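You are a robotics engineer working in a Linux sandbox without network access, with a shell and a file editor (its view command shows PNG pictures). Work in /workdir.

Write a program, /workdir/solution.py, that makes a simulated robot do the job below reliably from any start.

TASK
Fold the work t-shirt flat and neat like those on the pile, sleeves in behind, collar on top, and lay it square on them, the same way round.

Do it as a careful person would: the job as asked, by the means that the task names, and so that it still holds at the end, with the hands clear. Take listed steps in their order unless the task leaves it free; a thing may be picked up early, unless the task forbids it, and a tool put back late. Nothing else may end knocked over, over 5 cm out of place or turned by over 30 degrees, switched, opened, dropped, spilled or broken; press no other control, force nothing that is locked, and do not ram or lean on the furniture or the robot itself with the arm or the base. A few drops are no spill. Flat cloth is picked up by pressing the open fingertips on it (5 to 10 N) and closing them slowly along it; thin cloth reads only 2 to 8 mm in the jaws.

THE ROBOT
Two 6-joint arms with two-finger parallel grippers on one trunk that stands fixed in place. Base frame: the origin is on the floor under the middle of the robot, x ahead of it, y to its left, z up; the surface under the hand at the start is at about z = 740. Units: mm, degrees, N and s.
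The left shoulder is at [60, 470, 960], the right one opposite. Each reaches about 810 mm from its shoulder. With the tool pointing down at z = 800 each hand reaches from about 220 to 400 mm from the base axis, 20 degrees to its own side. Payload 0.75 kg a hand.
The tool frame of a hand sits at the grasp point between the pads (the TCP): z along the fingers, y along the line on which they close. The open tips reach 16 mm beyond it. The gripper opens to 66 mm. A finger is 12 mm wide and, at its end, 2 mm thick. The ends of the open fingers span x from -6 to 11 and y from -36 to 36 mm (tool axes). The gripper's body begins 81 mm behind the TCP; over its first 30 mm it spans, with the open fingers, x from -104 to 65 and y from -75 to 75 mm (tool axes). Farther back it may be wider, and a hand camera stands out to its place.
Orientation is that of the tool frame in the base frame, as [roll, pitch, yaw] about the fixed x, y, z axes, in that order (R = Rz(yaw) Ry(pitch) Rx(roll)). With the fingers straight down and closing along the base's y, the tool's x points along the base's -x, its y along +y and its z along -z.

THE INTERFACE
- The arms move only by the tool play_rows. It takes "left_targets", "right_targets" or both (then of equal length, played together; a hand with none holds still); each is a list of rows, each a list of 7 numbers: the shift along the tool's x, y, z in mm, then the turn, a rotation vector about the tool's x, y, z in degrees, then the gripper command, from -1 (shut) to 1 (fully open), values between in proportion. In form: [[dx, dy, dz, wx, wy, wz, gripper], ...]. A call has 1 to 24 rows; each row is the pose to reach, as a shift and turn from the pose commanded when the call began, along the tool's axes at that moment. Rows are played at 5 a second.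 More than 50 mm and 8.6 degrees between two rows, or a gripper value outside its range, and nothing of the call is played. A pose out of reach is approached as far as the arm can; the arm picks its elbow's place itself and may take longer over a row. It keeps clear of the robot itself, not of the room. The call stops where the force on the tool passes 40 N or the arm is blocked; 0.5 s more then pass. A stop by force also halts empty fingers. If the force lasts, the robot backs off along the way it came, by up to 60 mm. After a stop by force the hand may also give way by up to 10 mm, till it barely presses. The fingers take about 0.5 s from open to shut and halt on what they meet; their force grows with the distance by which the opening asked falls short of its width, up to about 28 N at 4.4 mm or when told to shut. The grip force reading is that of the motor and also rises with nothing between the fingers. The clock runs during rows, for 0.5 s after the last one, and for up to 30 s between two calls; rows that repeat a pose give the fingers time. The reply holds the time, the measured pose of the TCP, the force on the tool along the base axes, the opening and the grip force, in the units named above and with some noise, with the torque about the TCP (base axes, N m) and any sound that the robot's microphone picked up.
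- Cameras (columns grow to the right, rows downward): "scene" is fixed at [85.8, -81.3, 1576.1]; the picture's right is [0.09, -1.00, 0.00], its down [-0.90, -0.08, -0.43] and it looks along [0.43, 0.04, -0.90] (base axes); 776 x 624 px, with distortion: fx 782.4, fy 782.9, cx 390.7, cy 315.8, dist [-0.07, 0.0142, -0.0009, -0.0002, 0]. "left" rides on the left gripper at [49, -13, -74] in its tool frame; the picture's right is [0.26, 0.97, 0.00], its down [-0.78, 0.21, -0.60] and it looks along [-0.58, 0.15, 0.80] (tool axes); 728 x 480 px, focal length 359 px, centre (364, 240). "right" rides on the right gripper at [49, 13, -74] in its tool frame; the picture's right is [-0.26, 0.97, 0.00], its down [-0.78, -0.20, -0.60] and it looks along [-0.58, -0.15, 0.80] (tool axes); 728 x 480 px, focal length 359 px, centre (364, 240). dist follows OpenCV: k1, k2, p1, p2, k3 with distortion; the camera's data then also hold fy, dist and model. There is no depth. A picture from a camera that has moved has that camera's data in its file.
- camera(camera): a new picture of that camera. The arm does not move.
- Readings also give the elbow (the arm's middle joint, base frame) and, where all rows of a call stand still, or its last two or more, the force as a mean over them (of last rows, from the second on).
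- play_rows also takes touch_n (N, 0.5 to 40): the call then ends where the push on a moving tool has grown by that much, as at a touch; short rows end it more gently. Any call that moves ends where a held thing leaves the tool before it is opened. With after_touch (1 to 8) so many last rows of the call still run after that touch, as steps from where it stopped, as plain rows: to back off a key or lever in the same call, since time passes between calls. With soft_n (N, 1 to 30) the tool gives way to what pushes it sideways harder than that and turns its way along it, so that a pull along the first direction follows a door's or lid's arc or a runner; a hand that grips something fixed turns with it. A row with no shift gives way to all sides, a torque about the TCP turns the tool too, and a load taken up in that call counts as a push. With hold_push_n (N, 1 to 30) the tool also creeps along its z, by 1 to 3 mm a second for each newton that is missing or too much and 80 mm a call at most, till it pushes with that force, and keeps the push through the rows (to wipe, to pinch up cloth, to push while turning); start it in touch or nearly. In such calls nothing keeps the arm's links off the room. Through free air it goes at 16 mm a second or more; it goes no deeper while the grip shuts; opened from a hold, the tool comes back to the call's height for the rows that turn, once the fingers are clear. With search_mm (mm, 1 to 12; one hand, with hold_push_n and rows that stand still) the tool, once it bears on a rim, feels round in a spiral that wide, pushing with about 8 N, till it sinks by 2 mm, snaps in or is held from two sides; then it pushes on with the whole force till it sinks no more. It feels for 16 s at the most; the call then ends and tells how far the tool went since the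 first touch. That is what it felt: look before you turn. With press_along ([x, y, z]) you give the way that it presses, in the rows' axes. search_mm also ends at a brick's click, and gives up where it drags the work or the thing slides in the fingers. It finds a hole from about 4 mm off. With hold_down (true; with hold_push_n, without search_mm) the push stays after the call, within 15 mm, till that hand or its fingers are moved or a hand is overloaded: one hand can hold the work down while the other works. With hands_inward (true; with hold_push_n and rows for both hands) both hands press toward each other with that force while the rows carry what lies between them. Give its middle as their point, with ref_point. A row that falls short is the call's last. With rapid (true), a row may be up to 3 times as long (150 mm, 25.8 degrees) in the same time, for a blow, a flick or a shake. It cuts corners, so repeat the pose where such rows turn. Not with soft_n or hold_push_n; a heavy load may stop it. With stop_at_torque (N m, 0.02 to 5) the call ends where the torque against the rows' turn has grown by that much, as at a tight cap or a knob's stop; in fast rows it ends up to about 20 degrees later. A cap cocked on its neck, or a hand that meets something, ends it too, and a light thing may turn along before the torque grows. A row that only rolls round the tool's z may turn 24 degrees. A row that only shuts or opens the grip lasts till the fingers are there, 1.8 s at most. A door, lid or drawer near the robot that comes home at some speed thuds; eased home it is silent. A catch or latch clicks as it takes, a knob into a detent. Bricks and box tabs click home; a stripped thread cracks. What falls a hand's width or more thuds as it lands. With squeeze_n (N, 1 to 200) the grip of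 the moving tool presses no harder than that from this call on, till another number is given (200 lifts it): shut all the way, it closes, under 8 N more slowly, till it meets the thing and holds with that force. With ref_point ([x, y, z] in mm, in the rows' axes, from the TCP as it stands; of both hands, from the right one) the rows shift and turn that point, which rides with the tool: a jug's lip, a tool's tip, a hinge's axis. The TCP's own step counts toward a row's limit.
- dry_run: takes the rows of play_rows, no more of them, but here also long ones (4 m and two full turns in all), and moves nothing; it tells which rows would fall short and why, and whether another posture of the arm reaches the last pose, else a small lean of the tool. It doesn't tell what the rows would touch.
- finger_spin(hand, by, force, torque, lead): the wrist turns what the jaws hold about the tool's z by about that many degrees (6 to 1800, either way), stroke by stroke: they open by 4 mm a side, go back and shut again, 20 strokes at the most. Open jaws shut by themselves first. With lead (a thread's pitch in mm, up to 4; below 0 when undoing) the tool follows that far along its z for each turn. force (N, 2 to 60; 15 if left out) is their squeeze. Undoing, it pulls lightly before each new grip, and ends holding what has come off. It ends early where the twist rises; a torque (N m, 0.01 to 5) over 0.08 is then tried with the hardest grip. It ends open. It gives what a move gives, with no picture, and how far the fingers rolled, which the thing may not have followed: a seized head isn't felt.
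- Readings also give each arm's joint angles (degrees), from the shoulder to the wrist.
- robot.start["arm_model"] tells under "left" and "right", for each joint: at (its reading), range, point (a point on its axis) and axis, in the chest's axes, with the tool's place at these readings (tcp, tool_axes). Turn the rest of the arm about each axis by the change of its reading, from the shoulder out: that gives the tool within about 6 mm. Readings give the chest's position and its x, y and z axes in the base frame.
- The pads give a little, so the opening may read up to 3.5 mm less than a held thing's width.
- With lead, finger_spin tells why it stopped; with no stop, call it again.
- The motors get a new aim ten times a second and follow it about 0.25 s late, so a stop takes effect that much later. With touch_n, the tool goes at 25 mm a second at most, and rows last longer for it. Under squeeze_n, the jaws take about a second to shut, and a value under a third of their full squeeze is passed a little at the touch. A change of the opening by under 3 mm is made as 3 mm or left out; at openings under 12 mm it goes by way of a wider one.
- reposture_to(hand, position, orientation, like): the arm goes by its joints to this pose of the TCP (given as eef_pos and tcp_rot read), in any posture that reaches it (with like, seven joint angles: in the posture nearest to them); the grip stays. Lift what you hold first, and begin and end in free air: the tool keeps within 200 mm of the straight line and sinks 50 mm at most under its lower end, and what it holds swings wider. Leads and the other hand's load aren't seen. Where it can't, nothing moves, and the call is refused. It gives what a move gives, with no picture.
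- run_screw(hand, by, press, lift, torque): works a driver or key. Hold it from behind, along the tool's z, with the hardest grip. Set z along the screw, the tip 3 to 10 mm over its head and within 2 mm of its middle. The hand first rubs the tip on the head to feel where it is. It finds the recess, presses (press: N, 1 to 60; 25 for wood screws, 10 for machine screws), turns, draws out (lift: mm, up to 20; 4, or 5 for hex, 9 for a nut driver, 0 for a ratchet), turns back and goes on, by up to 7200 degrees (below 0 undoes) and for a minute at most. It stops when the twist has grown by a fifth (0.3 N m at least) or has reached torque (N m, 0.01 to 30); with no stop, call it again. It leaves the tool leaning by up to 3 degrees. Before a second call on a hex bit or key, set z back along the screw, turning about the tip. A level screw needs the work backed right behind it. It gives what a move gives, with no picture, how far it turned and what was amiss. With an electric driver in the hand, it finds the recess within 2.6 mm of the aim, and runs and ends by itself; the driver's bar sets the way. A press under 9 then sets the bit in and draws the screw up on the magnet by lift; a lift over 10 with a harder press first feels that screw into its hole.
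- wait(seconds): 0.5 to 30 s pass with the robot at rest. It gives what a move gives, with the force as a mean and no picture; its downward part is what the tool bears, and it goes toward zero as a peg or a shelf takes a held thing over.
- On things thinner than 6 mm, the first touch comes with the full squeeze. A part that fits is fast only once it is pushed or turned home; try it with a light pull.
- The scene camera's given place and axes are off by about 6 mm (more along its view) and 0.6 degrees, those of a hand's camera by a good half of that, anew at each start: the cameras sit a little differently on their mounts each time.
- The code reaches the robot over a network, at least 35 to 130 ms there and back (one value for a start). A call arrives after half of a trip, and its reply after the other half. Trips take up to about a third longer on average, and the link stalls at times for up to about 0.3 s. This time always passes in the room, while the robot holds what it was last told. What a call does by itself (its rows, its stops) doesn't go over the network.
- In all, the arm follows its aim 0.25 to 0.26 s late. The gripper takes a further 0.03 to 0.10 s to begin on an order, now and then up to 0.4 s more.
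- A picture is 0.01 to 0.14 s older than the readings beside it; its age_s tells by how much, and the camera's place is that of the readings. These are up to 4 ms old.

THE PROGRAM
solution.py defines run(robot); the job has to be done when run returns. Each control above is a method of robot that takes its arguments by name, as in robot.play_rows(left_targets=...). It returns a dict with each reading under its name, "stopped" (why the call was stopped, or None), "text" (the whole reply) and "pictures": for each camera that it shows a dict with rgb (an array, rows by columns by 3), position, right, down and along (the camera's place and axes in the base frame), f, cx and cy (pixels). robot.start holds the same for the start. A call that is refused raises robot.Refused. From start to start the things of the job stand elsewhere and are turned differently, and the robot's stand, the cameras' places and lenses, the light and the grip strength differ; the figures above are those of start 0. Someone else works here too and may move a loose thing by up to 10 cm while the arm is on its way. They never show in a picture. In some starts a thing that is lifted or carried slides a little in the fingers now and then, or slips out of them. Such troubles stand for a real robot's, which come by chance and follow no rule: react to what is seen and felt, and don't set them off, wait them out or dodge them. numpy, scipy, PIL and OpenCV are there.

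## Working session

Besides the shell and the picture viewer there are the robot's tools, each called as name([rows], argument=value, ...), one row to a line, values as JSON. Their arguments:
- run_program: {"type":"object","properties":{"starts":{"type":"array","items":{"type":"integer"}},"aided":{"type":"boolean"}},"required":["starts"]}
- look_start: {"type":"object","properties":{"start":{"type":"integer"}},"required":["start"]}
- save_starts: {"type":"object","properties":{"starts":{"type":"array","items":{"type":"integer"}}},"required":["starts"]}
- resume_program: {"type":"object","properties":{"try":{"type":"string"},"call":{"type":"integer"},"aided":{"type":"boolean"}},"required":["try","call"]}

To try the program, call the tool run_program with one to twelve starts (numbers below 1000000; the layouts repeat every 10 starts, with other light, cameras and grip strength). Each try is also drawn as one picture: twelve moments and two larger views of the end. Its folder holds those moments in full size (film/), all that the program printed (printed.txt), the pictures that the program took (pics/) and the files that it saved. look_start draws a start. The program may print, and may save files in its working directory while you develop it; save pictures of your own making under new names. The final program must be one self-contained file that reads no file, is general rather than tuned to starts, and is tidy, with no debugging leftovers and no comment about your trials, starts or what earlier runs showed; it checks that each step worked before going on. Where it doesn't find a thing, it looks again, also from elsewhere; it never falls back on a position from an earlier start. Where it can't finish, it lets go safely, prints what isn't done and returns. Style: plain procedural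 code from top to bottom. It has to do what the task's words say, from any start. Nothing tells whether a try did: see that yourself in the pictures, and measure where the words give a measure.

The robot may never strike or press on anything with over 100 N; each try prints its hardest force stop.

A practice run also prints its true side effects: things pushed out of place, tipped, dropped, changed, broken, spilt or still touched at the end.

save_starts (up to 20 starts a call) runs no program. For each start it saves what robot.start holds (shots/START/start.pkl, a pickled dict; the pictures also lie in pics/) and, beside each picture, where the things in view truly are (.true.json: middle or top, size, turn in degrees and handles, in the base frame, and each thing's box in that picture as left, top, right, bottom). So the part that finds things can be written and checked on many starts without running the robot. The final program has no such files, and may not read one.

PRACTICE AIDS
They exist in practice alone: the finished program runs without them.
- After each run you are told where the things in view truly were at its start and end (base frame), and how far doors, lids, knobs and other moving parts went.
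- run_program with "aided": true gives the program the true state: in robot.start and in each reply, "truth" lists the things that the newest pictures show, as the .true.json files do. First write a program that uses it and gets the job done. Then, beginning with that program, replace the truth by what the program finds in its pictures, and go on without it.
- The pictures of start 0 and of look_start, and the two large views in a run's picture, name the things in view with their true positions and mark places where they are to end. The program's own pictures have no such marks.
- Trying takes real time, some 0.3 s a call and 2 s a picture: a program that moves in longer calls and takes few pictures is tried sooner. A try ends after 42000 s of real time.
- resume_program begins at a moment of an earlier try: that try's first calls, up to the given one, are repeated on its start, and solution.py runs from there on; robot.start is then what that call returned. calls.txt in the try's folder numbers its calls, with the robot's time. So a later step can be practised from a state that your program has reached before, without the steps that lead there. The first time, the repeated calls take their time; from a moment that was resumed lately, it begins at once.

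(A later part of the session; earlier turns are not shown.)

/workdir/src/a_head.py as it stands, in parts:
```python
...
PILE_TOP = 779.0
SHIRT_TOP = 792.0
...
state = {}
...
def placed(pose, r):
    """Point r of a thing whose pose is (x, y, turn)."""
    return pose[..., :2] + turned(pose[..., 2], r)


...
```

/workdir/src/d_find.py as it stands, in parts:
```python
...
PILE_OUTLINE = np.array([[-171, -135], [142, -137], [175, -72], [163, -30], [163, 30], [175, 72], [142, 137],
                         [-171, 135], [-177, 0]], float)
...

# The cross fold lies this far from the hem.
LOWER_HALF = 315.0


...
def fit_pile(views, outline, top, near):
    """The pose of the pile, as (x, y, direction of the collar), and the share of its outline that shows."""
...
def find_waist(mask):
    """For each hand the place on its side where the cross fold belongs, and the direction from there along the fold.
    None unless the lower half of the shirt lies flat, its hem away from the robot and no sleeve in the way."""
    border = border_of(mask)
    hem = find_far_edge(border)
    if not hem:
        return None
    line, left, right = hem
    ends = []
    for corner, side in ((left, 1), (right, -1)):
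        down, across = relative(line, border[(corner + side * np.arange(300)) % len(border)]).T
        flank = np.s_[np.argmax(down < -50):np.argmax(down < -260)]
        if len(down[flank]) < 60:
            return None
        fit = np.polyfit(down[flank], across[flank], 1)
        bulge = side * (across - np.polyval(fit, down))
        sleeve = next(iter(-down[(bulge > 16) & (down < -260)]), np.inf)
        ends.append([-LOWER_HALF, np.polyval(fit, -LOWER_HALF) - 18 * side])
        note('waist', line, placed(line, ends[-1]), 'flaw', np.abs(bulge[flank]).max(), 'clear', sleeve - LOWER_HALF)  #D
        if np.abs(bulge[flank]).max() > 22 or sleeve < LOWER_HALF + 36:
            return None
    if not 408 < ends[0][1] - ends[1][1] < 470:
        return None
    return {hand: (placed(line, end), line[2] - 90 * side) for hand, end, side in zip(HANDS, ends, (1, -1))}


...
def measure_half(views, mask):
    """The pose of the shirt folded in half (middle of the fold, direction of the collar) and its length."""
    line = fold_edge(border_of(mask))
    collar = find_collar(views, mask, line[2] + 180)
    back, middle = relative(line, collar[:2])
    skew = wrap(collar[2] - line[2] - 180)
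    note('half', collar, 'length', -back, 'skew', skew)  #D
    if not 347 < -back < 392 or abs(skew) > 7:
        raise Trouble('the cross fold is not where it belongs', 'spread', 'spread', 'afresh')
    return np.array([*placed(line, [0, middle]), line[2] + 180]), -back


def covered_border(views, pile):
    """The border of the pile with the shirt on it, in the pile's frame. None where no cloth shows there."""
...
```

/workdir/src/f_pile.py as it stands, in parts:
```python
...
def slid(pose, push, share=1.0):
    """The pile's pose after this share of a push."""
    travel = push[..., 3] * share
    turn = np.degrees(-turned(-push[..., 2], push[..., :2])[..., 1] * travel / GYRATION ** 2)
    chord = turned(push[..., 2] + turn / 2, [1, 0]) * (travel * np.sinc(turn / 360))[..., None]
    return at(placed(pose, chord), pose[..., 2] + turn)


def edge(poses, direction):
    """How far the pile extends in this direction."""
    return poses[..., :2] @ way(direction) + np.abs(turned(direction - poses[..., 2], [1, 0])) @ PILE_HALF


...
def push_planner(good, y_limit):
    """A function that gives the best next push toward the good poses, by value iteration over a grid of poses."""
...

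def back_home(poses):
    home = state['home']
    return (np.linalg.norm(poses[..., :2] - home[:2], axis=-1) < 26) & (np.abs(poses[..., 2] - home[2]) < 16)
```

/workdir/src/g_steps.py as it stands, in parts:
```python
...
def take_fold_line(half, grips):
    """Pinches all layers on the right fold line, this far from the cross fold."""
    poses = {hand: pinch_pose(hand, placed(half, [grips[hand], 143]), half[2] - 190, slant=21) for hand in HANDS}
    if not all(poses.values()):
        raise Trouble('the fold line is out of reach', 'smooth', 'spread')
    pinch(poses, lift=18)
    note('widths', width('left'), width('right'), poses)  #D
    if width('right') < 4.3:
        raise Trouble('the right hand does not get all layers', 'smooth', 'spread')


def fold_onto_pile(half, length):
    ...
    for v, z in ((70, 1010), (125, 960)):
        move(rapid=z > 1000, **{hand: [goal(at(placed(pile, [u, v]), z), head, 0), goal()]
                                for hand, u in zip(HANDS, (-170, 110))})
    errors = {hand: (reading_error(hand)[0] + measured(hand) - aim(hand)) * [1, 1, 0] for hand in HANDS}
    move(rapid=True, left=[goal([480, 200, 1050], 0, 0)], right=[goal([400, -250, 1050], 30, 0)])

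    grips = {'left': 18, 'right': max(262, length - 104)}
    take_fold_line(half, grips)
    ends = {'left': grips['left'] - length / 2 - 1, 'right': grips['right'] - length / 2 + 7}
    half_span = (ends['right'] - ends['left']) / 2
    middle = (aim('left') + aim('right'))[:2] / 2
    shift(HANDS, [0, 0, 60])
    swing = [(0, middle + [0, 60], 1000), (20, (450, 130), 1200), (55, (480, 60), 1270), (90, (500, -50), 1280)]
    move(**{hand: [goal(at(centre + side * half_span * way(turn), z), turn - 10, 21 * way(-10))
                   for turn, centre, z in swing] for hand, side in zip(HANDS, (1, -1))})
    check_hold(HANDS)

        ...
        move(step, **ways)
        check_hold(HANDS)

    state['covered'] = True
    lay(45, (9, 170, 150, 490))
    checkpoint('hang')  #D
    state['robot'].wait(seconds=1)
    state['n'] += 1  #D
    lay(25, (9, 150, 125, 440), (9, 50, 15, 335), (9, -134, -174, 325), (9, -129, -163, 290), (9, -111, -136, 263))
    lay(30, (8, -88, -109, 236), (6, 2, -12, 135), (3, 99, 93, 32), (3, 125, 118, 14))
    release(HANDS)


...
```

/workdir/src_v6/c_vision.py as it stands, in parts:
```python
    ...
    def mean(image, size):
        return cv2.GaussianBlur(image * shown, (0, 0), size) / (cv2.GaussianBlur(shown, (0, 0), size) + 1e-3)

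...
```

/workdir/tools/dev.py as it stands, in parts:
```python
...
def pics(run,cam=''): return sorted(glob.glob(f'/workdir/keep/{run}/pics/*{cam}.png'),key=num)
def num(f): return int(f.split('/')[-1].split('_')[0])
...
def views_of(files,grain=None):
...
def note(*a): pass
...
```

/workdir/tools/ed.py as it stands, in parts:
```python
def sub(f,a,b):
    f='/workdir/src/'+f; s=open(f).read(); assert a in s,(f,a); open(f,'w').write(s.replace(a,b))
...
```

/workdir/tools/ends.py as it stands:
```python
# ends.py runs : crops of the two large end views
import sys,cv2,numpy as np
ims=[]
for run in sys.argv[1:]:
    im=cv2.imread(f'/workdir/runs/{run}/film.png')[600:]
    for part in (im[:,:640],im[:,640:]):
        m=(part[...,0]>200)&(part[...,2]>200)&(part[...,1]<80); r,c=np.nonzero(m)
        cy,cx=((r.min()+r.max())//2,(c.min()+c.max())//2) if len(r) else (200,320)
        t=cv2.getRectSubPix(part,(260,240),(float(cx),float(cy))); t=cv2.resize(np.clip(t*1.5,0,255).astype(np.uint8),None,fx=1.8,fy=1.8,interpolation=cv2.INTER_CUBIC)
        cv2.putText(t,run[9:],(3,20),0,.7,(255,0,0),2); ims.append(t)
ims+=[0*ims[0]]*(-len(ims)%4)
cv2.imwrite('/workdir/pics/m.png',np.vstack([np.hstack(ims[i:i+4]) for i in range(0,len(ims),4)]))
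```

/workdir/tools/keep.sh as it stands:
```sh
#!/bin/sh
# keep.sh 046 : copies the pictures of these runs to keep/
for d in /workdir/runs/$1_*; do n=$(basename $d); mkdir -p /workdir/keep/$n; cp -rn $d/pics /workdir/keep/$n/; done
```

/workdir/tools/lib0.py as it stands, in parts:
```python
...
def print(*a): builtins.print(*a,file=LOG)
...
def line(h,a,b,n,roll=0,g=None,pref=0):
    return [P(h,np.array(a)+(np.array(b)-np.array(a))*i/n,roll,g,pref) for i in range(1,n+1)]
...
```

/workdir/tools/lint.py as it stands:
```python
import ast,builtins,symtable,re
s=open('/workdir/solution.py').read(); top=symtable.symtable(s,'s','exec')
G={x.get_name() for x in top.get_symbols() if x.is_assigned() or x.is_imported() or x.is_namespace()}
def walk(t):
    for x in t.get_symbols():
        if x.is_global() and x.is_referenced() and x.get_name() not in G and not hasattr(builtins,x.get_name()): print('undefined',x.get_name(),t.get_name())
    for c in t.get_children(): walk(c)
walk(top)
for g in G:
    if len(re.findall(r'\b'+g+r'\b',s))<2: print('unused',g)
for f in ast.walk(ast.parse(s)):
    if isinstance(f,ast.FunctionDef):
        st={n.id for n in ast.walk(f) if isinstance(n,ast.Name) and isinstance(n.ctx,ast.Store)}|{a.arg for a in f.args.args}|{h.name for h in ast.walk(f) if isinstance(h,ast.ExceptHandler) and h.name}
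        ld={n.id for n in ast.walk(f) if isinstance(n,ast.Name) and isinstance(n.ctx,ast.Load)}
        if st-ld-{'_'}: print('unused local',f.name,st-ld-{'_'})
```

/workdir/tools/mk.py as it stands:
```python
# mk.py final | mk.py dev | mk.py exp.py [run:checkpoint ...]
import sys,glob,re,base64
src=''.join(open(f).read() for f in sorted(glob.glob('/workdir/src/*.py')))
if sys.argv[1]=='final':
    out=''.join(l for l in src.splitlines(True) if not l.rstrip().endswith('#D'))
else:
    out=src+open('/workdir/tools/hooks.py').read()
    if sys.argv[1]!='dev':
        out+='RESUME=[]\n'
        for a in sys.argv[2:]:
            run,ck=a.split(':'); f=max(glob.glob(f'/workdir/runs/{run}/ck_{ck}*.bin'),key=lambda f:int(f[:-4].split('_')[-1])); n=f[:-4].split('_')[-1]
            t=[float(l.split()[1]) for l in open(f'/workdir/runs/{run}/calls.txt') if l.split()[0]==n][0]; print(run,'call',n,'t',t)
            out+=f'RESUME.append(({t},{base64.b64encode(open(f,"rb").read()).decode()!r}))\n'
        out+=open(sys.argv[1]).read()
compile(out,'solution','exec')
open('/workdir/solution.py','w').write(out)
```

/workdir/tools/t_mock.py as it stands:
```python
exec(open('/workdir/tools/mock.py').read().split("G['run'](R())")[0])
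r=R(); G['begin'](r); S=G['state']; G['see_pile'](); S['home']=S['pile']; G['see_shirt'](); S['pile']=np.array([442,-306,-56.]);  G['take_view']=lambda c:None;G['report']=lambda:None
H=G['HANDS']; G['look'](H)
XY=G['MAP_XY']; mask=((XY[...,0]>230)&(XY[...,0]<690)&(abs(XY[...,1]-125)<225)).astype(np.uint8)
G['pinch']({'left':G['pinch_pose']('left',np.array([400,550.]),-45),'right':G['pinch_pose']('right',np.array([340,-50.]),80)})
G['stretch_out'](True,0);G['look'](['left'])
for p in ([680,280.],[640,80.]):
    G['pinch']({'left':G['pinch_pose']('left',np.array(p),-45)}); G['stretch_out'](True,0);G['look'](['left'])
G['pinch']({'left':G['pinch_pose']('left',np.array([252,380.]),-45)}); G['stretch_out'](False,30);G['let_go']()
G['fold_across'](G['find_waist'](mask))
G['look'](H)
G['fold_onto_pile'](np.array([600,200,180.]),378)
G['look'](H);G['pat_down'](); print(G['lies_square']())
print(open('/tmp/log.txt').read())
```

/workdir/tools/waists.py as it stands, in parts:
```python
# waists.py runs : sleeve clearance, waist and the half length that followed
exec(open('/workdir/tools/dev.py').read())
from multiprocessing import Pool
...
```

```bash
cd /workdir; cp -r src src_v7; cat > /tmp/e.py <<'E'
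exec(open('/workdir/tools/ed.py').read())
sub('d_find.py','''# The cross fold lies this far from the hem.
LOWER_HALF = 315.0
''','''# How far the sleeves begin from the far edge of the spread shirt (less where its hem is turned under), and how far
# from that edge the cross fold then belongs.
TO_SLEEVES = (290, 378, 415)
TO_FOLD = (200, 315, 333)
''')
sub('d_find.py','''    ends = []
    for corner, side in''','''    flanks, sleeves = [], []
    for corner, side in''')
s=open('/workdir/src/d_find.py').read()
a=s.index("        sleeve = next(iter(-down[(bulge > 16)"); b=s.index("    return {hand: (placed(line, end), line[2] - 90 * side)")
s=s[:a]+'''        if np.abs(bulge[flank]).max() > 22:
            return None
        flanks.append(fit - [0, 18 * side])
        sleeves += list(-down[(bulge > 16) & (down < -260)][:1])
    depth = np.interp(np.mean(sleeves or TO_SLEEVES[1:]), TO_SLEEVES, TO_FOLD)
    ends = [[-depth, np.polyval(fit, -depth)] for fit in flanks]
    note('waist', line, sleeves, depth, ends[0][1] - ends[1][1])  #D
    if min(sleeves, default=np.inf) < depth + 36 or not 408 < ends[0][1] - ends[1][1] < 470:
        return None
'''+s[b:]
s=s.replace('347 < -back < 392','342 < -back < 385')
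open('/workdir/src/d_find.py','w').write(s)
sub('g_steps.py',"[grips[hand], 143]","[grips[hand], 139]")
sub('g_steps.py',"- length / 2 - 1, 'right': grips['right'] - length / 2 + 7}","- length / 2 - 4, 'right': grips['right'] - length / 2 + 4}")
sub('g_steps.py',"(9, -134, -174, 325), (9, -129, -163, 290), (9, -111, -136, 263))","(9, -130, -170, 321), (9, -125, -159, 285), (9, -107, -132, 258))")
sub('g_steps.py',"(8, -88, -109, 236), (6, 2, -12, 135), (3, 99, 93, 32), (3, 125, 118, 14))","(8, -84, -105, 231), (6, 2, -12, 134), (3, 98, 92, 32), (3, 123, 117, 14))")
sub('f_pile.py','''def back_home(poses):
    home = state['home']
    return (np.linalg.norm(poses[..., :2] - home[:2], axis=-1) < 26) & (np.abs(poses[..., 2] - home[2]) < 16)''','''def back_home(poses):
    """Whether a pile that lies so is in its place, with the shirt on it clear of the robot's platform."""
    home = state['home']
    return (np.linalg.norm(poses[..., :2] - home[:2], axis=-1) < 28) & (np.abs(poses[..., 2] - home[2]) < 16) \\
        & (edge(poses, 180) < max(-184, edge(home, 180) - 4))''')
E
python3 /tmp/e.py; cat > /tmp/h.py <<'E'
exec(open('/workdir/tools/dev.py').read())
from multiprocessing import Pool
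def one(run):
    F=pics(run); N={num(f):f for f in F if num(f)}; cam=lambda n:N.get(n,'_x.png')[:-4].split('_')[-1]
    V=views_of([N[n] for n in N if n<=4]); H,s=fit_pile(V,PILE_OUTLINE,PILE_TOP,None)
    checks=[n for n in N if cam(n)=='scene' and cam(n+1)=='right']
    last=checks[-1]; checks=[n for n in checks if n>last-12]
    see=max(n for n in N if n<checks[0] and cam(n)=='scene' and cam(n+2)=='right')
    views_of([N[n] for n in N if n<=4]+[N[n] for n in N if cam(n)=='scene' and n<=see]); g=state['grain']
    V=views_of([N[see+i] for i in range(3)],g); P,s=fit_pile(V[:3],PILE_OUTLINE,PILE_TOP,np.array([440,-300,-50.]))
    W=views_of([N[n+i] for n in checks for i in (0,1)],state['grain']); B=covered_border([v for v in W if 'right' in v['file']],P)
    shape=cv2.approxPolyDP(B.astype(np.float32),3,True)[:,0].astype(float)
    E,s=fit_pile(views_of(F[-3:],state['grain']),shape,SHIRT_TOP,H)
    print(run,'home',H,'rear',int(-edge(H,180)),'end',E,'rear',int(-edge(E,180)),'shirt rear',int(placed(E,shape)[:,0].min()),'neck',placed(E,[175,0]),flush=True)
Pool(2).map(one,sys.argv[1:])
E
python3 /tmp/h.py $(cd runs; ls -d 059* 060* | grep -v 121)
```

```text
059_start114 home [ 449.5 -256.     9.2] rear 243 end [ 442.5 -270.    -0.5] rear 255 shirt rear 255 neck [ 617.5 -271.5]
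059_start117 home [ 400.5 -364.   -12.8] rear 187 end [ 412.  -368.    -5.5] rear 213 shirt rear 210 neck [ 586.2 -384.8]
059_start118 home [ 407.5 -412.5   11.6] rear 196 end [ 401.5 -394.     0.8] rear 213 shirt rear 225 neck [ 576.5 -391.7]
059_start115 home [ 374.  -455.5    3.6] rear 179 end [ 370.  -453.   -12.1] rear 158 shirt rear 182 neck [ 541.1 -489.7]
059_start119 home [ 450.5 -412.5  -10.3] rear 241 end [ 440.5 -430.   -22.3] rear 214 shirt rear 228 neck [ 602.4 -496.5]
059_start116 home [ 389.5 -439.5   -9.8] rear 181 end [ 407.  -431.    -5.3] rear 208 shirt rear 217 neck [ 581.3 -447.2]
059_start120 home [ 474.5 -435.5   20.4] rear 250 end [ 464.5 -424.    28.8] rear 232 shirt rear 245 neck [ 617.8 -339.6]
060_start124 home [ 451.  -255.     6.6] rear 249 end [ 445.  -259.    -3.1] rear 251 shirt rear 234 neck [ 619.8 -268.3]
059_start122 home [ 382.5 -301.5   14.4] rear 166 end [ 388.5 -314.    16.1] rear 170 shirt rear 179 neck [ 556.7 -265.6]
060_start125 home [ 379.5 -464.5    2.8] rear 186 end [ 381. -460.   -8.] rear 177 shirt rear 195 neck [ 554.3 -484.2]
059_start123 home [ 482.  -434.   -12.8] rear 269 end [ 489.5 -445.5  -21.2] rear 264 shirt rear 268 neck [ 652.7 -508.8]
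060_start126 home [ 396.5 -432.5   -8.4] rear 191 end [ 382.  -438.5   -8.8] rear 176 shirt rear 200 neck [ 554.9 -465.4]
060_start127 home [ 407.5 -364.   -13.2] rear 193 end [ 432.  -355.5  -10.6] rear 222 shirt rear 237 neck [ 604.  -387.8]
060_start130 home [ 497.5 -425.5   20.8] rear 272 end [ 485.  -428.    16.4] rear 266 shirt rear 282 neck [ 652.9 -378.6]
060_start128 home [ 403.5 -406.    12.4] rear 191 end [ 405.  -393.5   24.4] rear 176 shirt rear 202 neck [ 564.3 -321.1]
060_start131 home [ 388.  -278.5    9.3] rear 181 end [ 390.5 -257.     8.2] rear 186 shirt rear 187 neck [ 563.7 -232.2]
060_start129 home [ 456.5 -420.   -10.3] rear 247 end [ 464.  -444.   -18.8] rear 241 shirt rear 234 neck [ 629.7 -500.4]
060_start132 home [ 402.  -318.    15.2] rear 185 end [ 396.  -322.    17.5] rear 175 shirt rear 177 neck [ 562.9 -269.4]
060_start133 home [ 487.5 -427.5  -12. ] rear 275 end [ 473.5 -440.   -18.8] rear 251 shirt rear 275 neck [ 639.2 -496.4]
```

```bash
cd /workdir; cat > /tmp/e.py <<'E'
s=open('/workdir/src/f_pile.py').read()
s=s[:s.index('def back_home')]+'''def back_home(poses):
    """Whether a pile that lies so is in its place, with the shirt on it clear of the robot's platform."""
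    home = state['home']
    rear, rear_at_home = (placed(p[..., None, :], state['shape'][0])[..., 0].min(-1) for p in (poses, home))
    outward = min(200 - rear_at_home, 18)
    return (np.linalg.norm(poses[..., :2] - home[:2], axis=-1) < max(26, outward + 21)) \\
        & (np.abs(poses[..., 2] - home[2]) < 16) & (rear > rear_at_home + outward)
'''
open('/workdir/src/f_pile.py','w').write(s)
E
python3 /tmp/e.py; cat > tools/sim_home.py <<'E'
exec(open('/workdir/tools/dev.py').read())
from multiprocessing import Pool
C=[((374,-455,3.6),(450,-306,-44)),((382,-301,14.4),(446,-294,-44)),((402,-318,15),(444,-308,-48)),((388,-278,9),(432,-326,-49)),((389,-439,-10),(432,-314,-55)),((403,-406,12),(466,-320,-49)),((400,-364,-13),(438,-292,-42)),((380,-464,3),(468,-328,-53))]
def one(a):
    (h,p0),r=a; rng=np.random.default_rng(1)
    state['home']=np.array(h,float); state['pile']=np.array(p0,float); state['shape']=(np.array([[-r,-143],[150,-143],[185,0],[150,143],[-r,143.]]),792)
    b=push_planner(back_home,150); res=[]; E=[]
    for t in range(24):
        p=np.array(p0,float); n=0
        try:
            while not back_home(p) and n<30:
                q=b(p,[]).copy(); q[3]+=rng.normal(0,7); p=slid(p,q)+rng.normal(0,[4,4,1.5]); n+=1
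        except Trouble: n=-1
        res.append(n); E.append(p-h)
    E=np.array(E); print(h,r,res,'off',np.linalg.norm(E[:,:2],axis=1).max().round(),E.mean(0),flush=True)
Pool(2).map(one,[(c,r) for c in C for r in (180,198)])
E
time python3 tools/sim_home.py
```

```text
(382, -301, 14.4) 180 [2, 2, 2, 2, 2, 2, 2, 2, 2, 2, 2, 2, 2, 2, 2, 2, 2, 2, 2, 2, 2, 2, 2, 2] off 39.0 [23.  -6.4 -8.3]
(374, -455, 3.6) 180 [2, 2, 2, 2, 2, 2, 2, 2, 2, 2, 2, 2, 2, 2, 2, 1, 1, 2, 2, 2, 2, 2, 2, 2] off 35.0 [28.5  4.6 -3.2]
(382, -301, 14.4) 198 [2, 2, 2, 2, 2, 2, 2, 2, 2, 2, 2, 2, 2, 2, 2, 2, 2, 2, 2, 2, 2, 2, 2, 2] off 39.0 [23.  -6.4 -8.3]
(374, -455, 3.6) 198 [2, 2, 2, 2, 2, 2, 2, 1, 2, 2, 2, 2, 2, 2, 1, 2, 1, 1, 2, 2, 2, 2, 2, 2] off 38.0 [28.5  5.7 -3.2]
(402, -318, 15) 180 [2, 2, 2, 3, 2, 2, 2, 2, 2, 2, 2, 2, 2, 2, 4, 2, 2, 2, 2, 2, 2, 3, 2, 2] off 28.0 [10.   1.1 -9.3]
(388, -278, 9) 180 [2, 2, 2, 2, 2, 2, 2, 2, 2, 2, 3, 2, 2, 2, 2, 3, 2, 2, 2, 2, 2, 3, 3, 2] off 31.0 [18.5 -6.7 -7.3]
(402, -318, 15) 198 [2, 2, 2, 3, 3, 2, 2, 3, 2, 2, 2, 2, 2, 4, 2, 2, 2, 2, 2, 2, 2, 2, 2, 3] off 28.0 [  9.9  -0.6 -10.3]
(388, -278, 9) 198 [2, 2, 2, 2, 2, 2, 2, 2, 2, 2, 2, 2, 2, 2, 2, 6, 2, 2, 2, 2, 3, 3, 2, 2] off 37.0 [19.1 -5.9 -8.1]
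(389, -439, -10) 180 [2, 2, 2, 3, 2, 2, 2, 2, 3, 3, 2, 2, 2, 2, 2, 2, 2, 2, 2, 2, 2, 2, 2, 4] off 33.0 [23.8 -0.1  3.3]
(403, -406, 12) 180 [2, 2, 2, 2, 2, 2, 2, 2, 2, 2, 2, 2, 2, 2, 2, 2, 2, 2, 2, 2, 2, 2, 2, 3] off 26.0 [ 1.2 -4.9 -8.7]
(389, -439, -10) 198 [2, 2, 2, 3, 3, 2, 2, 2, 2, 2, 2, 2, 2, 2, 3, 2, 2, 2, 2, 2, 2, 3, 2, 3] off 37.0 [25.8 -0.5  4.5]
(403, -406, 12) 198 [1, 2, 1, 1, 1, 1, 1, 1, 1, 1, 1, 2, 2, 1, 1, 1, 1, 2, 1, 1, 2, 2, 1, 1] off 39.0 [ 22.2 -15.6  -5.1]
(400, -364, -13) 180 [1, 1, 1, 1, 1, 1, 2, 1, 3, 1, 1, 1, 1, 1, 1, 1, 2, 1, 1, 1, 1, 1, 1, 1] off 28.0 [8.1 5.7 5.1]
(380, -464, 3) 180 [3, 3, 4, 4, 3, 3, 3, 3, 4, 3, 3, 3, 3, 3, 3, 4, 3, 3, 11, 3, 3, 3, 3, 3] off 27.0 [17.8  5.1 -2.1]
(400, -364, -13) 198 [2, 1, 2, 4, 4, 2, 2, 2, 2, 1, 1, 2, 2, 1, 1, 2, 1, 2, 2, 1, 2, 2, 1, 2] off 31.0 [7.4 2.2 9.6]
(380, -464, 3) 198 [3, 6, 4, 4, 3, 4, 3, 4, 4, 3, 4, 4, 3, 4, 13, 5, 3, 4, 8, 4, 3, 3, 3, 3] off 39.0 [24.6 -2.1 -2.2]
real	1m36.175s
user	2m49.091s
sys	0m11.408s
```

```bash
cd /workdir; sed -i 's/< max(26, outward + 21))/< np.clip(outward + 21, 26, 35))/' src/f_pile.py; python3 tools/sim_home.py; sed -i "s/if len(L)==2: out.append(.*/if L: out.append(f'waist#{a} {bool(w)} {np.round(L[0][2])} depth {L[0][3]:.0f} span {L[0][4]:.0f}')/" tools/waists.py; python3 tools/waists.py 059_start118 059_start122 060_start130 060_start133 060_start124 060_start128; python3 tools/plain.py 060_start129 5 60 500 | grep -B1 waist
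```

```text
(382, -301, 14.4) 180 [2, 2, 2, 5, 2, 2, 2, 2, 2, 2, 2, 2, 2, 4, 2, 2, 2, 2, 2, 2, 2, 2, 2, 2] off 34.0 [20.9 -1.5 -6.9]
(374, -455, 3.6) 180 [4, 2, 2, 2, 2, 2, 2, 2, 2, 2, 2, 2, 2, 2, 1, 1, 2, 2, 2, 2, 2, 2, 2, 2] off 34.0 [28.3  5.5 -3.3]
(382, -301, 14.4) 198 [2, 2, 2, 5, 2, 2, 2, 2, 2, 2, 2, 2, 2, 4, 2, 2, 2, 2, 2, 2, 2, 2, 2, 2] off 34.0 [20.9 -1.5 -6.9]
(374, -455, 3.6) 198 [4, 2, 2, 2, 2, 2, 2, 2, 2, 2, 2, 2, 2, 2, 1, 1, 2, 2, 2, 2, 2, 2, 2, 2] off 34.0 [28.3  5.5 -3.3]
(402, -318, 15) 180 [2, 2, 2, 3, 2, 2, 2, 2, 2, 2, 2, 2, 2, 2, 4, 2, 2, 2, 2, 2, 2, 3, 2, 2] off 28.0 [10.   1.1 -9.3]
(388, -278, 9) 180 [2, 2, 2, 2, 2, 2, 2, 2, 2, 2, 3, 2, 2, 2, 2, 3, 2, 2, 2, 2, 2, 3, 3, 2] off 31.0 [18.5 -6.7 -7.3]
(402, -318, 15) 198 [2, 2, 2, 3, 3, 2, 2, 2, 2, 2, 2, 2, 2, 2, 2, 3, 2, 2, 2, 2, 2, 2, 2, 2] off 28.0 [ 10.1   2.2 -10.5]
(388, -278, 9) 198 [2, 2, 2, 2, 2, 2, 2, 2, 2, 2, 2, 2, 2, 2, 2, 6, 2, 2, 2, 2, 3, 2, 3, 2] off 34.0 [19.9 -2.6 -8.4]
(389, -439, -10) 180 [2, 2, 2, 3, 2, 2, 2, 2, 3, 3, 2, 2, 2, 2, 2, 2, 2, 2, 2, 2, 2, 2, 2, 4] off 33.0 [23.8 -0.1  3.3]
(403, -406, 12) 180 [2, 2, 2, 2, 2, 2, 2, 2, 2, 2, 2, 2, 2, 2, 2, 2, 2, 2, 2, 2, 2, 2, 2, 3] off 26.0 [ 1.2 -4.9 -8.7]
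(389, -439, -10) 198 [2, 2, 2, 3, 3, 2, 3, 3, 3, 2, 2, 3, 3, 2, 2, 2, 2, 2, 2, 2, 2, 4, 2, 2] off 33.0 [22.9 -0.1  4.9]
(403, -406, 12) 198 [3, 2, 1, 2, 2, 2, 1, 1, 1, 2, 2, 2, 1, 1, 2, 3, 2, 1, 1, 2, 2, 1, 2, 2] off 34.0 [ 20.7  -9.  -10.7]
(400, -364, -13) 180 [1, 1, 1, 1, 1, 1, 2, 1, 3, 1, 1, 1, 1, 1, 1, 1, 2, 1, 1, 1, 1, 1, 1, 1] off 28.0 [8.1 5.7 5.1]
(380, -464, 3) 180 [3, 3, 4, 4, 3, 3, 3, 3, 4, 3, 3, 3, 3, 3, 3, 4, 3, 3, 11, 3, 3, 3, 3, 3] off 27.0 [17.8  5.1 -2.1]
(400, -364, -13) 198 [2, 1, 2, 3, 1, 3, 1, 2, 2, 2, 2, 1, 1, 2, 2, 1, 1, 2, 1, 2, 2, 1, 2, 2] off 31.0 [7.6 3.1 9.2]
(380, -464, 3) 198 [3, 3, 5, 3, 3, 3, 4, 3, 5, 3, 3, 3, 3, 3, 3, 3, 17, 4, 4, 9, 3, 3, 5, 4] off 33.0 [22.9 -2.4 -2.3]
059_start118 | waist#73 True [367. 330.] depth 276 span 437 | waist#114 True [365. 393.] depth 316 span 447 | half 354 skew 0.2
059_start122 | waist#83 True [356. 362.] depth 290 span 443 | waist#157 True [396. 393.] depth 323 span 430 | half 356 skew -0.7
060_start133 | waist#72 True [413. 358.] depth 319 span 445 | half 365 skew 2.9
060_start130 | waist#95 True [354. 375.] depth 297 span 454 | waist#150 True [415. 384.] depth 325 span 442 | half 359 skew 4.5
060_start128 | waist#75 True [350. 376.] depth 296 span 443 | waist#116 True [383. 377.] depth 316 span 435 | half 356 skew 0.1
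060_start124 | waist#143 True [396. 409.] depth 327 span 440 | half 377 skew 3.7
--- 444
waist [730.    0.   -4.2] [np.float64(379.19145428782207), np.float64(387.4985049195207)] 317.60026034773205 432.0169991789834
--
--- 492
waist [774.2   0.    3. ] [np.float64(422.15013699622386), np.float64(401.96384825193667)] 331.568266681985 426.2696642152081
```

```bash
cd /workdir; python3 tools/plain.py 060_start129 3 0 160
```

```text
--- 6
('the shirt is not folded straight across', 'spread', 'afresh')
--- 29
('the collar does not lie free', 'spread', 'spread', 'afresh')
--- 51
--- 74
waist [691.7   0.    2.4] [np.float64(315.81121049116734), np.float64(372.5685721855967)] 270.81633527174927 449.0253901986658
--- 94
--- 117
waist [687.5   0.    5.2] [np.float64(320.6235215013747), np.float64(383.90629932928977)] 281.3689170200364 441.02650792009507
--- 135
--- 155
waist [681.6   0.    6.3] [np.float64(332.60778069927403), np.float64(390.0332719822432)] 293.20296055894596 441.9795933033275
```

View /workdir/pics/m.png

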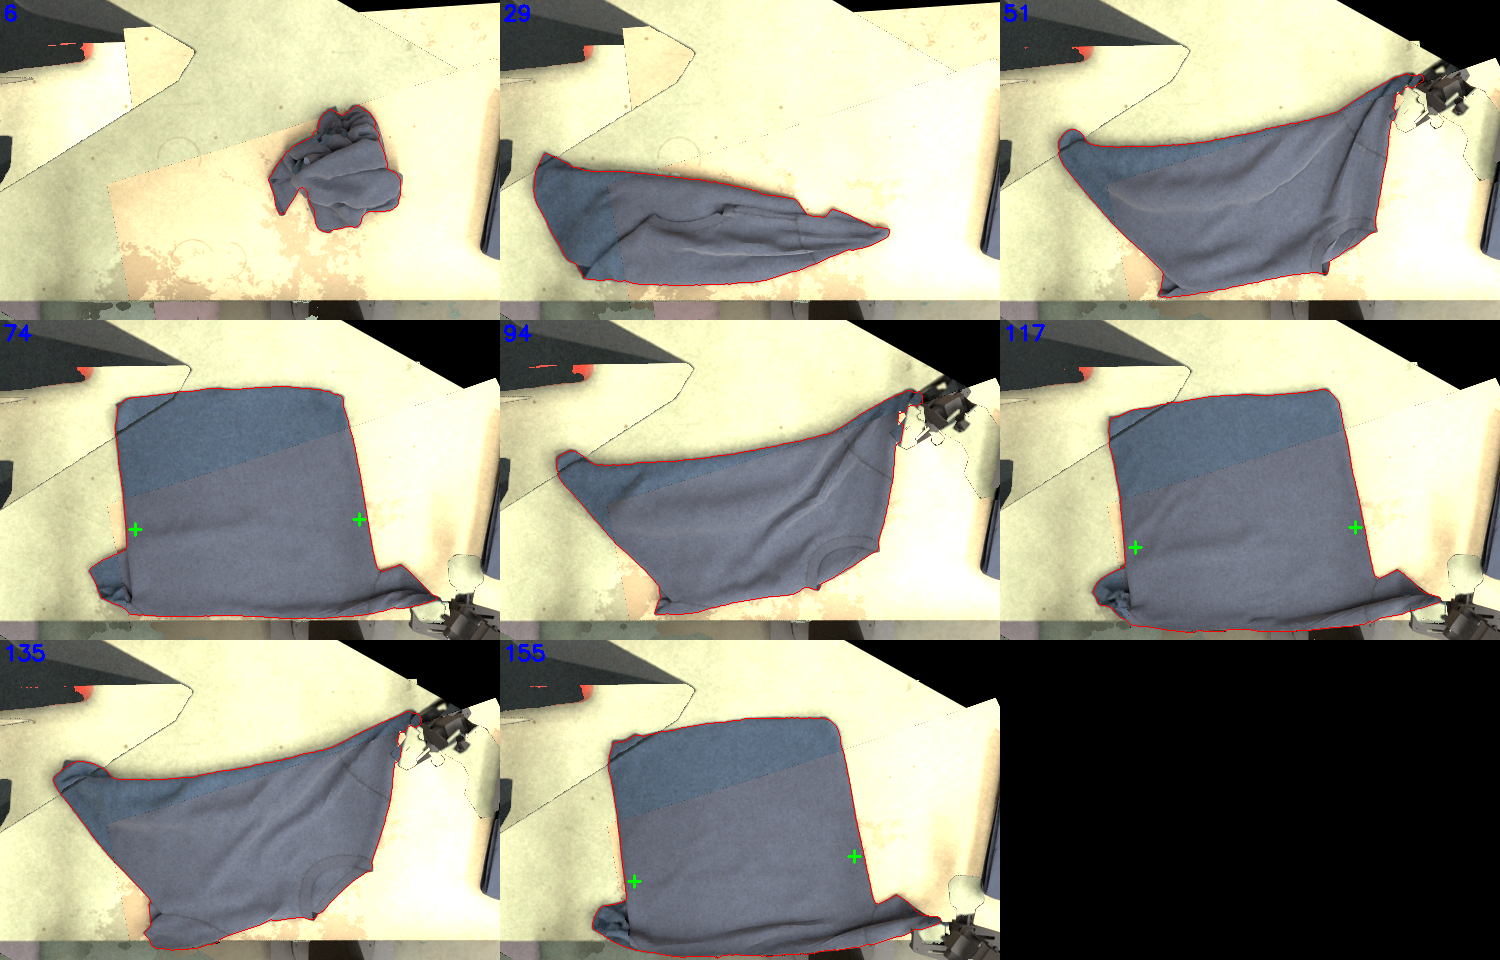

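```bash
cd /workdir; python3 tools/mk.py dev && timeout 500 python3 tools/t_mock.py 050_start49 2>&1 | tail -5; python3 tools/mk.py final; python3 tools/lint.py; awk 'length>120' solution.py; grep -n "note(\|checkpoint\|#D" solution.py; cp solution.py final_061.py; diff final_060.py solution.py
```

```text
 #121 t205.7 r [ 390 -320 1330 -144   35   16] err [0 0 0] F [0 0 0] w 66.0 20
 #122 t207.0 r [ 400 -420 1330 -160   38    6] err [0 0 0] F [0 0 0] w 66.0 20
 #123 t208.1 r [ 430 -350 1300 -150   36   12] err [0 0 0] F [0 0 0] w 66.0 20
 #124 t209.2 r [ 380 -380 1300 -152   37   10] err [0 0 0] F [0 0 0] w 66.0 20

unused run
446,447c446,449
< # The cross fold lies this far from the hem.
< LOWER_HALF = 315.0
---
> # How far the sleeves begin from the far edge of the spread shirt (less where its hem is turned under), and how far
> # from that edge the cross fold then belongs.
> TO_SLEEVES = (290, 378, 415)
> TO_FOLD = (200, 315, 333)
614c616
<     ends = []
---
>     flanks, sleeves = [], []
622,624c624
<         sleeve = next(iter(-down[(bulge > 16) & (down < -260)]), np.inf)
<         ends.append([-LOWER_HALF, np.polyval(fit, -LOWER_HALF) - 18 * side])
<         if np.abs(bulge[flank]).max() > 22 or sleeve < LOWER_HALF + 36:
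---
>         if np.abs(bulge[flank]).max() > 22:
626c626,630
<     if not 408 < ends[0][1] - ends[1][1] < 470:
---
>         flanks.append(fit - [0, 18 * side])
>         sleeves += list(-down[(bulge > 16) & (down < -260)][:1])
>     depth = np.interp(np.mean(sleeves or TO_SLEEVES[1:]), TO_SLEEVES, TO_FOLD)
>     ends = [[-depth, np.polyval(fit, -depth)] for fit in flanks]
>     if min(sleeves, default=np.inf) < depth + 36 or not 408 < ends[0][1] - ends[1][1] < 470:
654c658
<     if not 347 < -back < 392 or abs(skew) > 7:
---
>     if not 342 < -back < 385 or abs(skew) > 7:
896a901
>     """Whether a pile that lies so is in its place, with the shirt on it clear of the robot's platform."""
898c903,906
<     return (np.linalg.norm(poses[..., :2] - home[:2], axis=-1) < 26) & (np.abs(poses[..., 2] - home[2]) < 16)
---
>     rear, rear_at_home = (placed(p[..., None, :], state['shape'][0])[..., 0].min(-1) for p in (poses, home))
>     outward = min(200 - rear_at_home, 18)
>     return (np.linalg.norm(poses[..., :2] - home[:2], axis=-1) < np.clip(outward + 21, 26, 35)) \
>         & (np.abs(poses[..., 2] - home[2]) < 16) & (rear > rear_at_home + outward)
1055c1063
<     poses = {hand: pinch_pose(hand, placed(half, [grips[hand], 143]), half[2] - 190, slant=21) for hand in HANDS}
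---
>     poses = {hand: pinch_pose(hand, placed(half, [grips[hand], 139]), half[2] - 190, slant=21) for hand in HANDS}
1076c1084
<     ends = {'left': grips['left'] - length / 2 - 1, 'right': grips['right'] - length / 2 + 7}
---
>     ends = {'left': grips['left'] - length / 2 - 4, 'right': grips['right'] - length / 2 + 4}
1099,1100c1107,1108
<     lay(25, (9, 150, 125, 440), (9, 50, 15, 335), (9, -134, -174, 325), (9, -129, -163, 290), (9, -111, -136, 263))
<     lay(30, (8, -88, -109, 236), (6, 2, -12, 135), (3, 99, 93, 32), (3, 125, 118, 14))
---
>     lay(25, (9, 150, 125, 440), (9, 50, 15, 335), (9, -130, -170, 321), (9, -125, -159, 285), (9, -107, -132, 258))
>     lay(30, (8, -84, -105, 231), (6, 2, -12, 134), (3, 98, 92, 32), (3, 123, 117, 14))
```

run_program(starts=[134,135,136,137,138,139,140,141,142,143], aided=false)

```text
start 134: the program ran to its end; ended at 332 s after 183 calls; force stops 0; side effects: none; picture: runs/061_start134/film.png
truly, at the start (base frame, mm): work t-shirt middle [444.0, 129.0, 782.0], its own corners (two of the hem, then the upper outer ends) [[434.0, 191.0, 742.0], [358.0, 159.0, 741.0], [460.0, 59.0, 741.0], [382.0, 270.0, 741.0]], the middle of its top edge [471.0, 125.0, 748.0], 13% lying open; folded work shirt middle [452.0, -245.0, 769.0], turned -80.0 degrees; folded work shirt middle [457.0, -244.0, 749.0], turned -82.0 degrees
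truly, at the end (base frame, mm): work t-shirt middle [427.0, -268.0, 790.0], its own corners (two of the hem, then the upper outer ends) [[546.0, -193.0, 781.0], [579.0, -270.0, 780.0], [474.0, -200.0, 780.0], [477.0, -294.0, 796.0]], the middle of its top edge [607.0, -231.0, 781.0], 29% lying open

start 135: the program ran to its end; ended at 366 s after 210 calls; force stops 0; side effects: none; picture: runs/061_start135/film.png
truly, at the start (base frame, mm): work t-shirt middle [418.0, -7.0, 782.0], its own corners (two of the hem, then the upper outer ends) [[408.0, 55.0, 742.0], [332.0, 23.0, 741.0], [435.0, -77.0, 741.0], [355.0, 133.0, 741.0]], the middle of its top edge [445.0, -11.0, 748.0], 13% lying open; folded work shirt middle [385.0, -465.0, 769.0], turned -87.0 degrees; folded work shirt middle [390.0, -471.0, 749.0], turned -90.0 degrees
truly, at the end (base frame, mm): work t-shirt middle [370.0, -469.0, 790.0], its own corners (two of the hem, then the upper outer ends) [[526.0, -401.0, 781.0], [499.0, -463.0, 780.0], [434.0, -399.0, 780.0], [380.0, -498.0, 787.0]], the middle of its top edge [554.0, -469.0, 781.0], 28% lying open

start 136: the program ran to its end; ended at 302 s after 172 calls; force stops 0; side effects: none; picture: runs/061_start136/film.png
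truly, at the start (base frame, mm): work t-shirt middle [414.0, -26.0, 782.0], its own corners (two of the hem, then the upper outer ends) [[418.0, 37.0, 742.0], [336.0, 22.0, 741.0], [415.0, -99.0, 741.0], [384.0, 124.0, 741.0]], the middle of its top edge [440.0, -36.0, 746.0], 13% lying open
truly, at the end (base frame, mm): work t-shirt middle [389.0, -429.0, 789.0], its own corners (two of the hem, then the upper outer ends) [[540.0, -366.0, 781.0], [510.0, -446.0, 781.0], [450.0, -360.0, 780.0], [436.0, -472.0, 788.0]], the middle of its top edge [577.0, -450.0, 781.0], 29% lying open

start 137: the program ran to its end; ended at 328 s after 182 calls; force stops 0; side effects: none; picture: runs/061_start137/film.png
truly, at the start (base frame, mm): work t-shirt middle [376.0, 81.0, 782.0], its own corners (two of the hem, then the upper outer ends) [[364.0, 143.0, 742.0], [289.0, 108.0, 741.0], [395.0, 11.0, 741.0], [310.0, 219.0, 741.0]], the middle of its top edge [404.0, 78.0, 748.0], 13% lying open; folded work shirt middle [405.0, -367.0, 769.0], turned -103.0 degrees; folded work shirt middle [407.0, -373.0, 749.0], turned -105.0 degrees
truly, at the end (base frame, mm): work t-shirt middle [384.0, -387.0, 789.0], its own corners (two of the hem, then the upper outer ends) [[544.0, -359.0, 781.0], [540.0, -429.0, 781.0], [449.0, -324.0, 780.0], [403.0, -426.0, 788.0]], the middle of its top edge [561.0, -406.0, 781.0], 28% lying open

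start 138: the program ran to its end; ended at 428 s after 239 calls; force stops 0; side effects: none; picture: runs/061_start138/film.png
truly, at the start (base frame, mm): work t-shirt middle [394.0, -4.0, 782.0], its own corners (two of the hem, then the upper outer ends) [[388.0, 59.0, 742.0], [310.0, 31.0, 741.0], [407.0, -75.0, 741.0], [340.0, 140.0, 741.0]], the middle of its top edge [421.0, -9.0, 748.0], 13% lying open
truly, at the end (base frame, mm): work t-shirt middle [398.0, -433.0, 790.0], its own corners (two of the hem, then the upper outer ends) [[536.0, -370.0, 781.0], [535.0, -458.0, 780.0], [447.0, -388.0, 780.0], [428.0, -473.0, 798.0]], the middle of its top edge [590.0, -417.0, 781.0], 29% lying open

start 139: the program ran to its end; ended at 332 s after 185 calls; force stops 0; side effects: none; picture: runs/061_start139/film.png
truly, at the start (base frame, mm): work t-shirt middle [478.0, 14.0, 782.0], its own corners (two of the hem, then the upper outer ends) [[463.0, 75.0, 742.0], [390.0, 38.0, 741.0], [499.0, -55.0, 741.0], [406.0, 150.0, 741.0]], the middle of its top edge [505.0, 12.0, 748.0], 13% lying open; folded work shirt middle [455.0, -424.0, 769.0], turned -100.0 degrees; folded work shirt middle [458.0, -433.0, 749.0], turned -103.0 degrees
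truly, at the end (base frame, mm): work t-shirt middle [422.0, -423.0, 789.0], its own corners (two of the hem, then the upper outer ends) [[559.0, -392.0, 784.0], [542.0, -472.0, 781.0], [475.0, -368.0, 780.0], [488.0, -490.0, 788.0]], the middle of its top edge [612.0, -450.0, 781.0], 30% lying open

start 140: the program ran to its end; ended at 333 s after 184 calls; force stops 0; side effects: none; picture: runs/061_start140/film.png
truly, at the start (base frame, mm): work t-shirt middle [479.0, -78.0, 782.0], its own corners (two of the hem, then the upper outer ends) [[448.0, -24.0, 742.0], [388.0, -80.0, 741.0], [519.0, -139.0, 741.0], [373.0, 32.0, 741.0]], the middle of its top edge [506.0, -73.0, 748.0], 13% lying open; folded work shirt middle [501.0, -427.0, 769.0], turned -69.0 degrees
truly, at the end (base frame, mm): work t-shirt middle [487.0, -429.0, 790.0], its own corners (two of the hem, then the upper outer ends) [[576.0, -287.0, 781.0], [611.0, -352.0, 780.0], [512.0, -324.0, 780.0], [511.0, -455.0, 789.0]], the middle of its top edge [639.0, -339.0, 781.0], 27% lying open

start 141: the program ran to its end; ended at 421 s after 228 calls; force stops 0; side effects: none; picture: runs/061_start141/film.png
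truly, at the start (base frame, mm): work t-shirt middle [374.0, 172.0, 782.0], its own corners (two of the hem, then the upper outer ends) [[331.0, 218.0, 742.0], [286.0, 149.0, 741.0], [427.0, 123.0, 741.0], [245.0, 254.0, 741.0]], the middle of its top edge [399.0, 183.0, 748.0], 13% lying open; folded work shirt middle [399.0, -268.0, 769.0], turned -80.0 degrees; folded work shirt middle [404.0, -267.0, 749.0], turned -83.0 degrees
truly, at the end (base frame, mm): work t-shirt middle [376.0, -289.0, 790.0], its own corners (two of the hem, then the upper outer ends) [[509.0, -244.0, 781.0], [520.0, -327.0, 781.0], [420.0, -239.0, 780.0], [427.0, -344.0, 790.0]], the middle of its top edge [560.0, -285.0, 781.0], 29% lying open

start 142: the program ran to its end; ended at 368 s after 195 calls; force stops 1, the hardest at 43 N; side effects: none; picture: runs/061_start142/film.png
truly, at the start (base frame, mm): work t-shirt middle [353.0, 138.0, 782.0], its own corners (two of the hem, then the upper outer ends) [[338.0, 199.0, 742.0], [265.0, 161.0, 741.0], [375.0, 69.0, 741.0], [280.0, 273.0, 741.0]], the middle of its top edge [380.0, 136.0, 748.0], 13% lying open; folded work shirt middle [399.0, -308.0, 769.0], turned -74.0 degrees; folded work shirt middle [404.0, -314.0, 749.0], turned -76.0 degrees
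truly, at the end (base frame, mm): work t-shirt middle [387.0, -310.0, 791.0], its own corners (two of the hem, then the upper outer ends) [[536.0, -246.0, 781.0], [510.0, -296.0, 781.0], [423.0, -220.0, 780.0], [427.0, -325.0, 788.0]], the middle of its top edge [572.0, -317.0, 781.0], 27% lying open

start 143: the program ran to its end; ended at 339 s after 195 calls; force stops 0; side effects: none; picture: runs/061_start143/film.png
truly, at the start (base frame, mm): work t-shirt middle [439.0, -140.0, 782.0], its own corners (two of the hem, then the upper outer ends) [[433.0, -77.0, 742.0], [355.0, -103.0, 741.0], [450.0, -211.0, 741.0], [388.0, 5.0, 741.0]], the middle of its top edge [466.0, -146.0, 748.0], 13% lying open; folded work shirt middle [491.0, -438.0, 769.0], turned -102.0 degrees; folded work shirt middle [493.0, -444.0, 749.0], turned -105.0 degrees
truly, at the end (base frame, mm): work t-shirt middle [475.0, -434.0, 789.0], its own corners (two of the hem, then the upper outer ends) [[623.0, -349.0, 781.0], [638.0, -432.0, 781.0], [590.0, -368.0, 780.0], [462.0, -471.0, 789.0]], the middle of its top edge [653.0, -435.0, 781.0], 28% lying open
```

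```bash
cd /workdir; tools/keep.sh 061; cat runs/061*/printed.txt; python3 tools/measure.py $(cd runs; ls -d 061*) | sort; cp pics/m.png pics/m1.png; python3 tools/ends.py $(cd runs; ls -d 061*)
```

```text
061_start134 half 364 u (-183, 179) v (-147, 146) size [363 293] v front (-147, 145) mid (-142, 141) rear (-137, 146) pile [ 446. -310.  -46.]
061_start135 half 356 u (-192, 173) v (-148, 135) size [365 284] v front (-148, 132) mid (-146, 132) rear (-144, 135) pile [ 439. -314.  -48.]
061_start136 half 369 u (-194, 180) v (-144, 143) size [375 287] v front (-144, 143) mid (-141, 138) rear (-141, 137) pile [ 454. -312.  -56.]
061_start137 half 357 u (-177, 179) v (-155, 141) size [356 297] v front (-155, 135) mid (-150, 134) rear (-141, 141) pile [ 450. -310.  -48.]
061_start138 half 364 u (-197, 177) v (-153, 142) size [374 296] v front (-153, 131) mid (-150, 139) rear (-140, 142) pile [ 444. -320.  -57.]
061_start139 half 379 u (-196, 187) v (-142, 141) size [383 284] v front (-140, 141) mid (-142, 141) rear (-138, 140) pile [ 452. -306.  -56.]
061_start140 half 350 u (-175, 182) v (-140, 143) size [357 283] v front (-140, 136) mid (-136, 134) rear (-137, 143) pile [ 448. -330.  -55.]
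061_start141 half 366 u (-186, 179) v (-147, 143) size [366 290] v front (-142, 143) mid (-144, 138) rear (-146, 133) pile [ 448. -318.  -49.]
061_start142 half 365 u (-190, 178) v (-138, 136) size [369 274] v front (-137, 133) mid (-135, 135) rear (-138, 136) pile [ 448. -314.  -50.]
061_start143 half 346 u (-179, 191) v (-140, 140) size [370 280] v front (-139, 139) mid (-138, 138) rear (-134, 138) pile [ 456. -326.  -58.]
```

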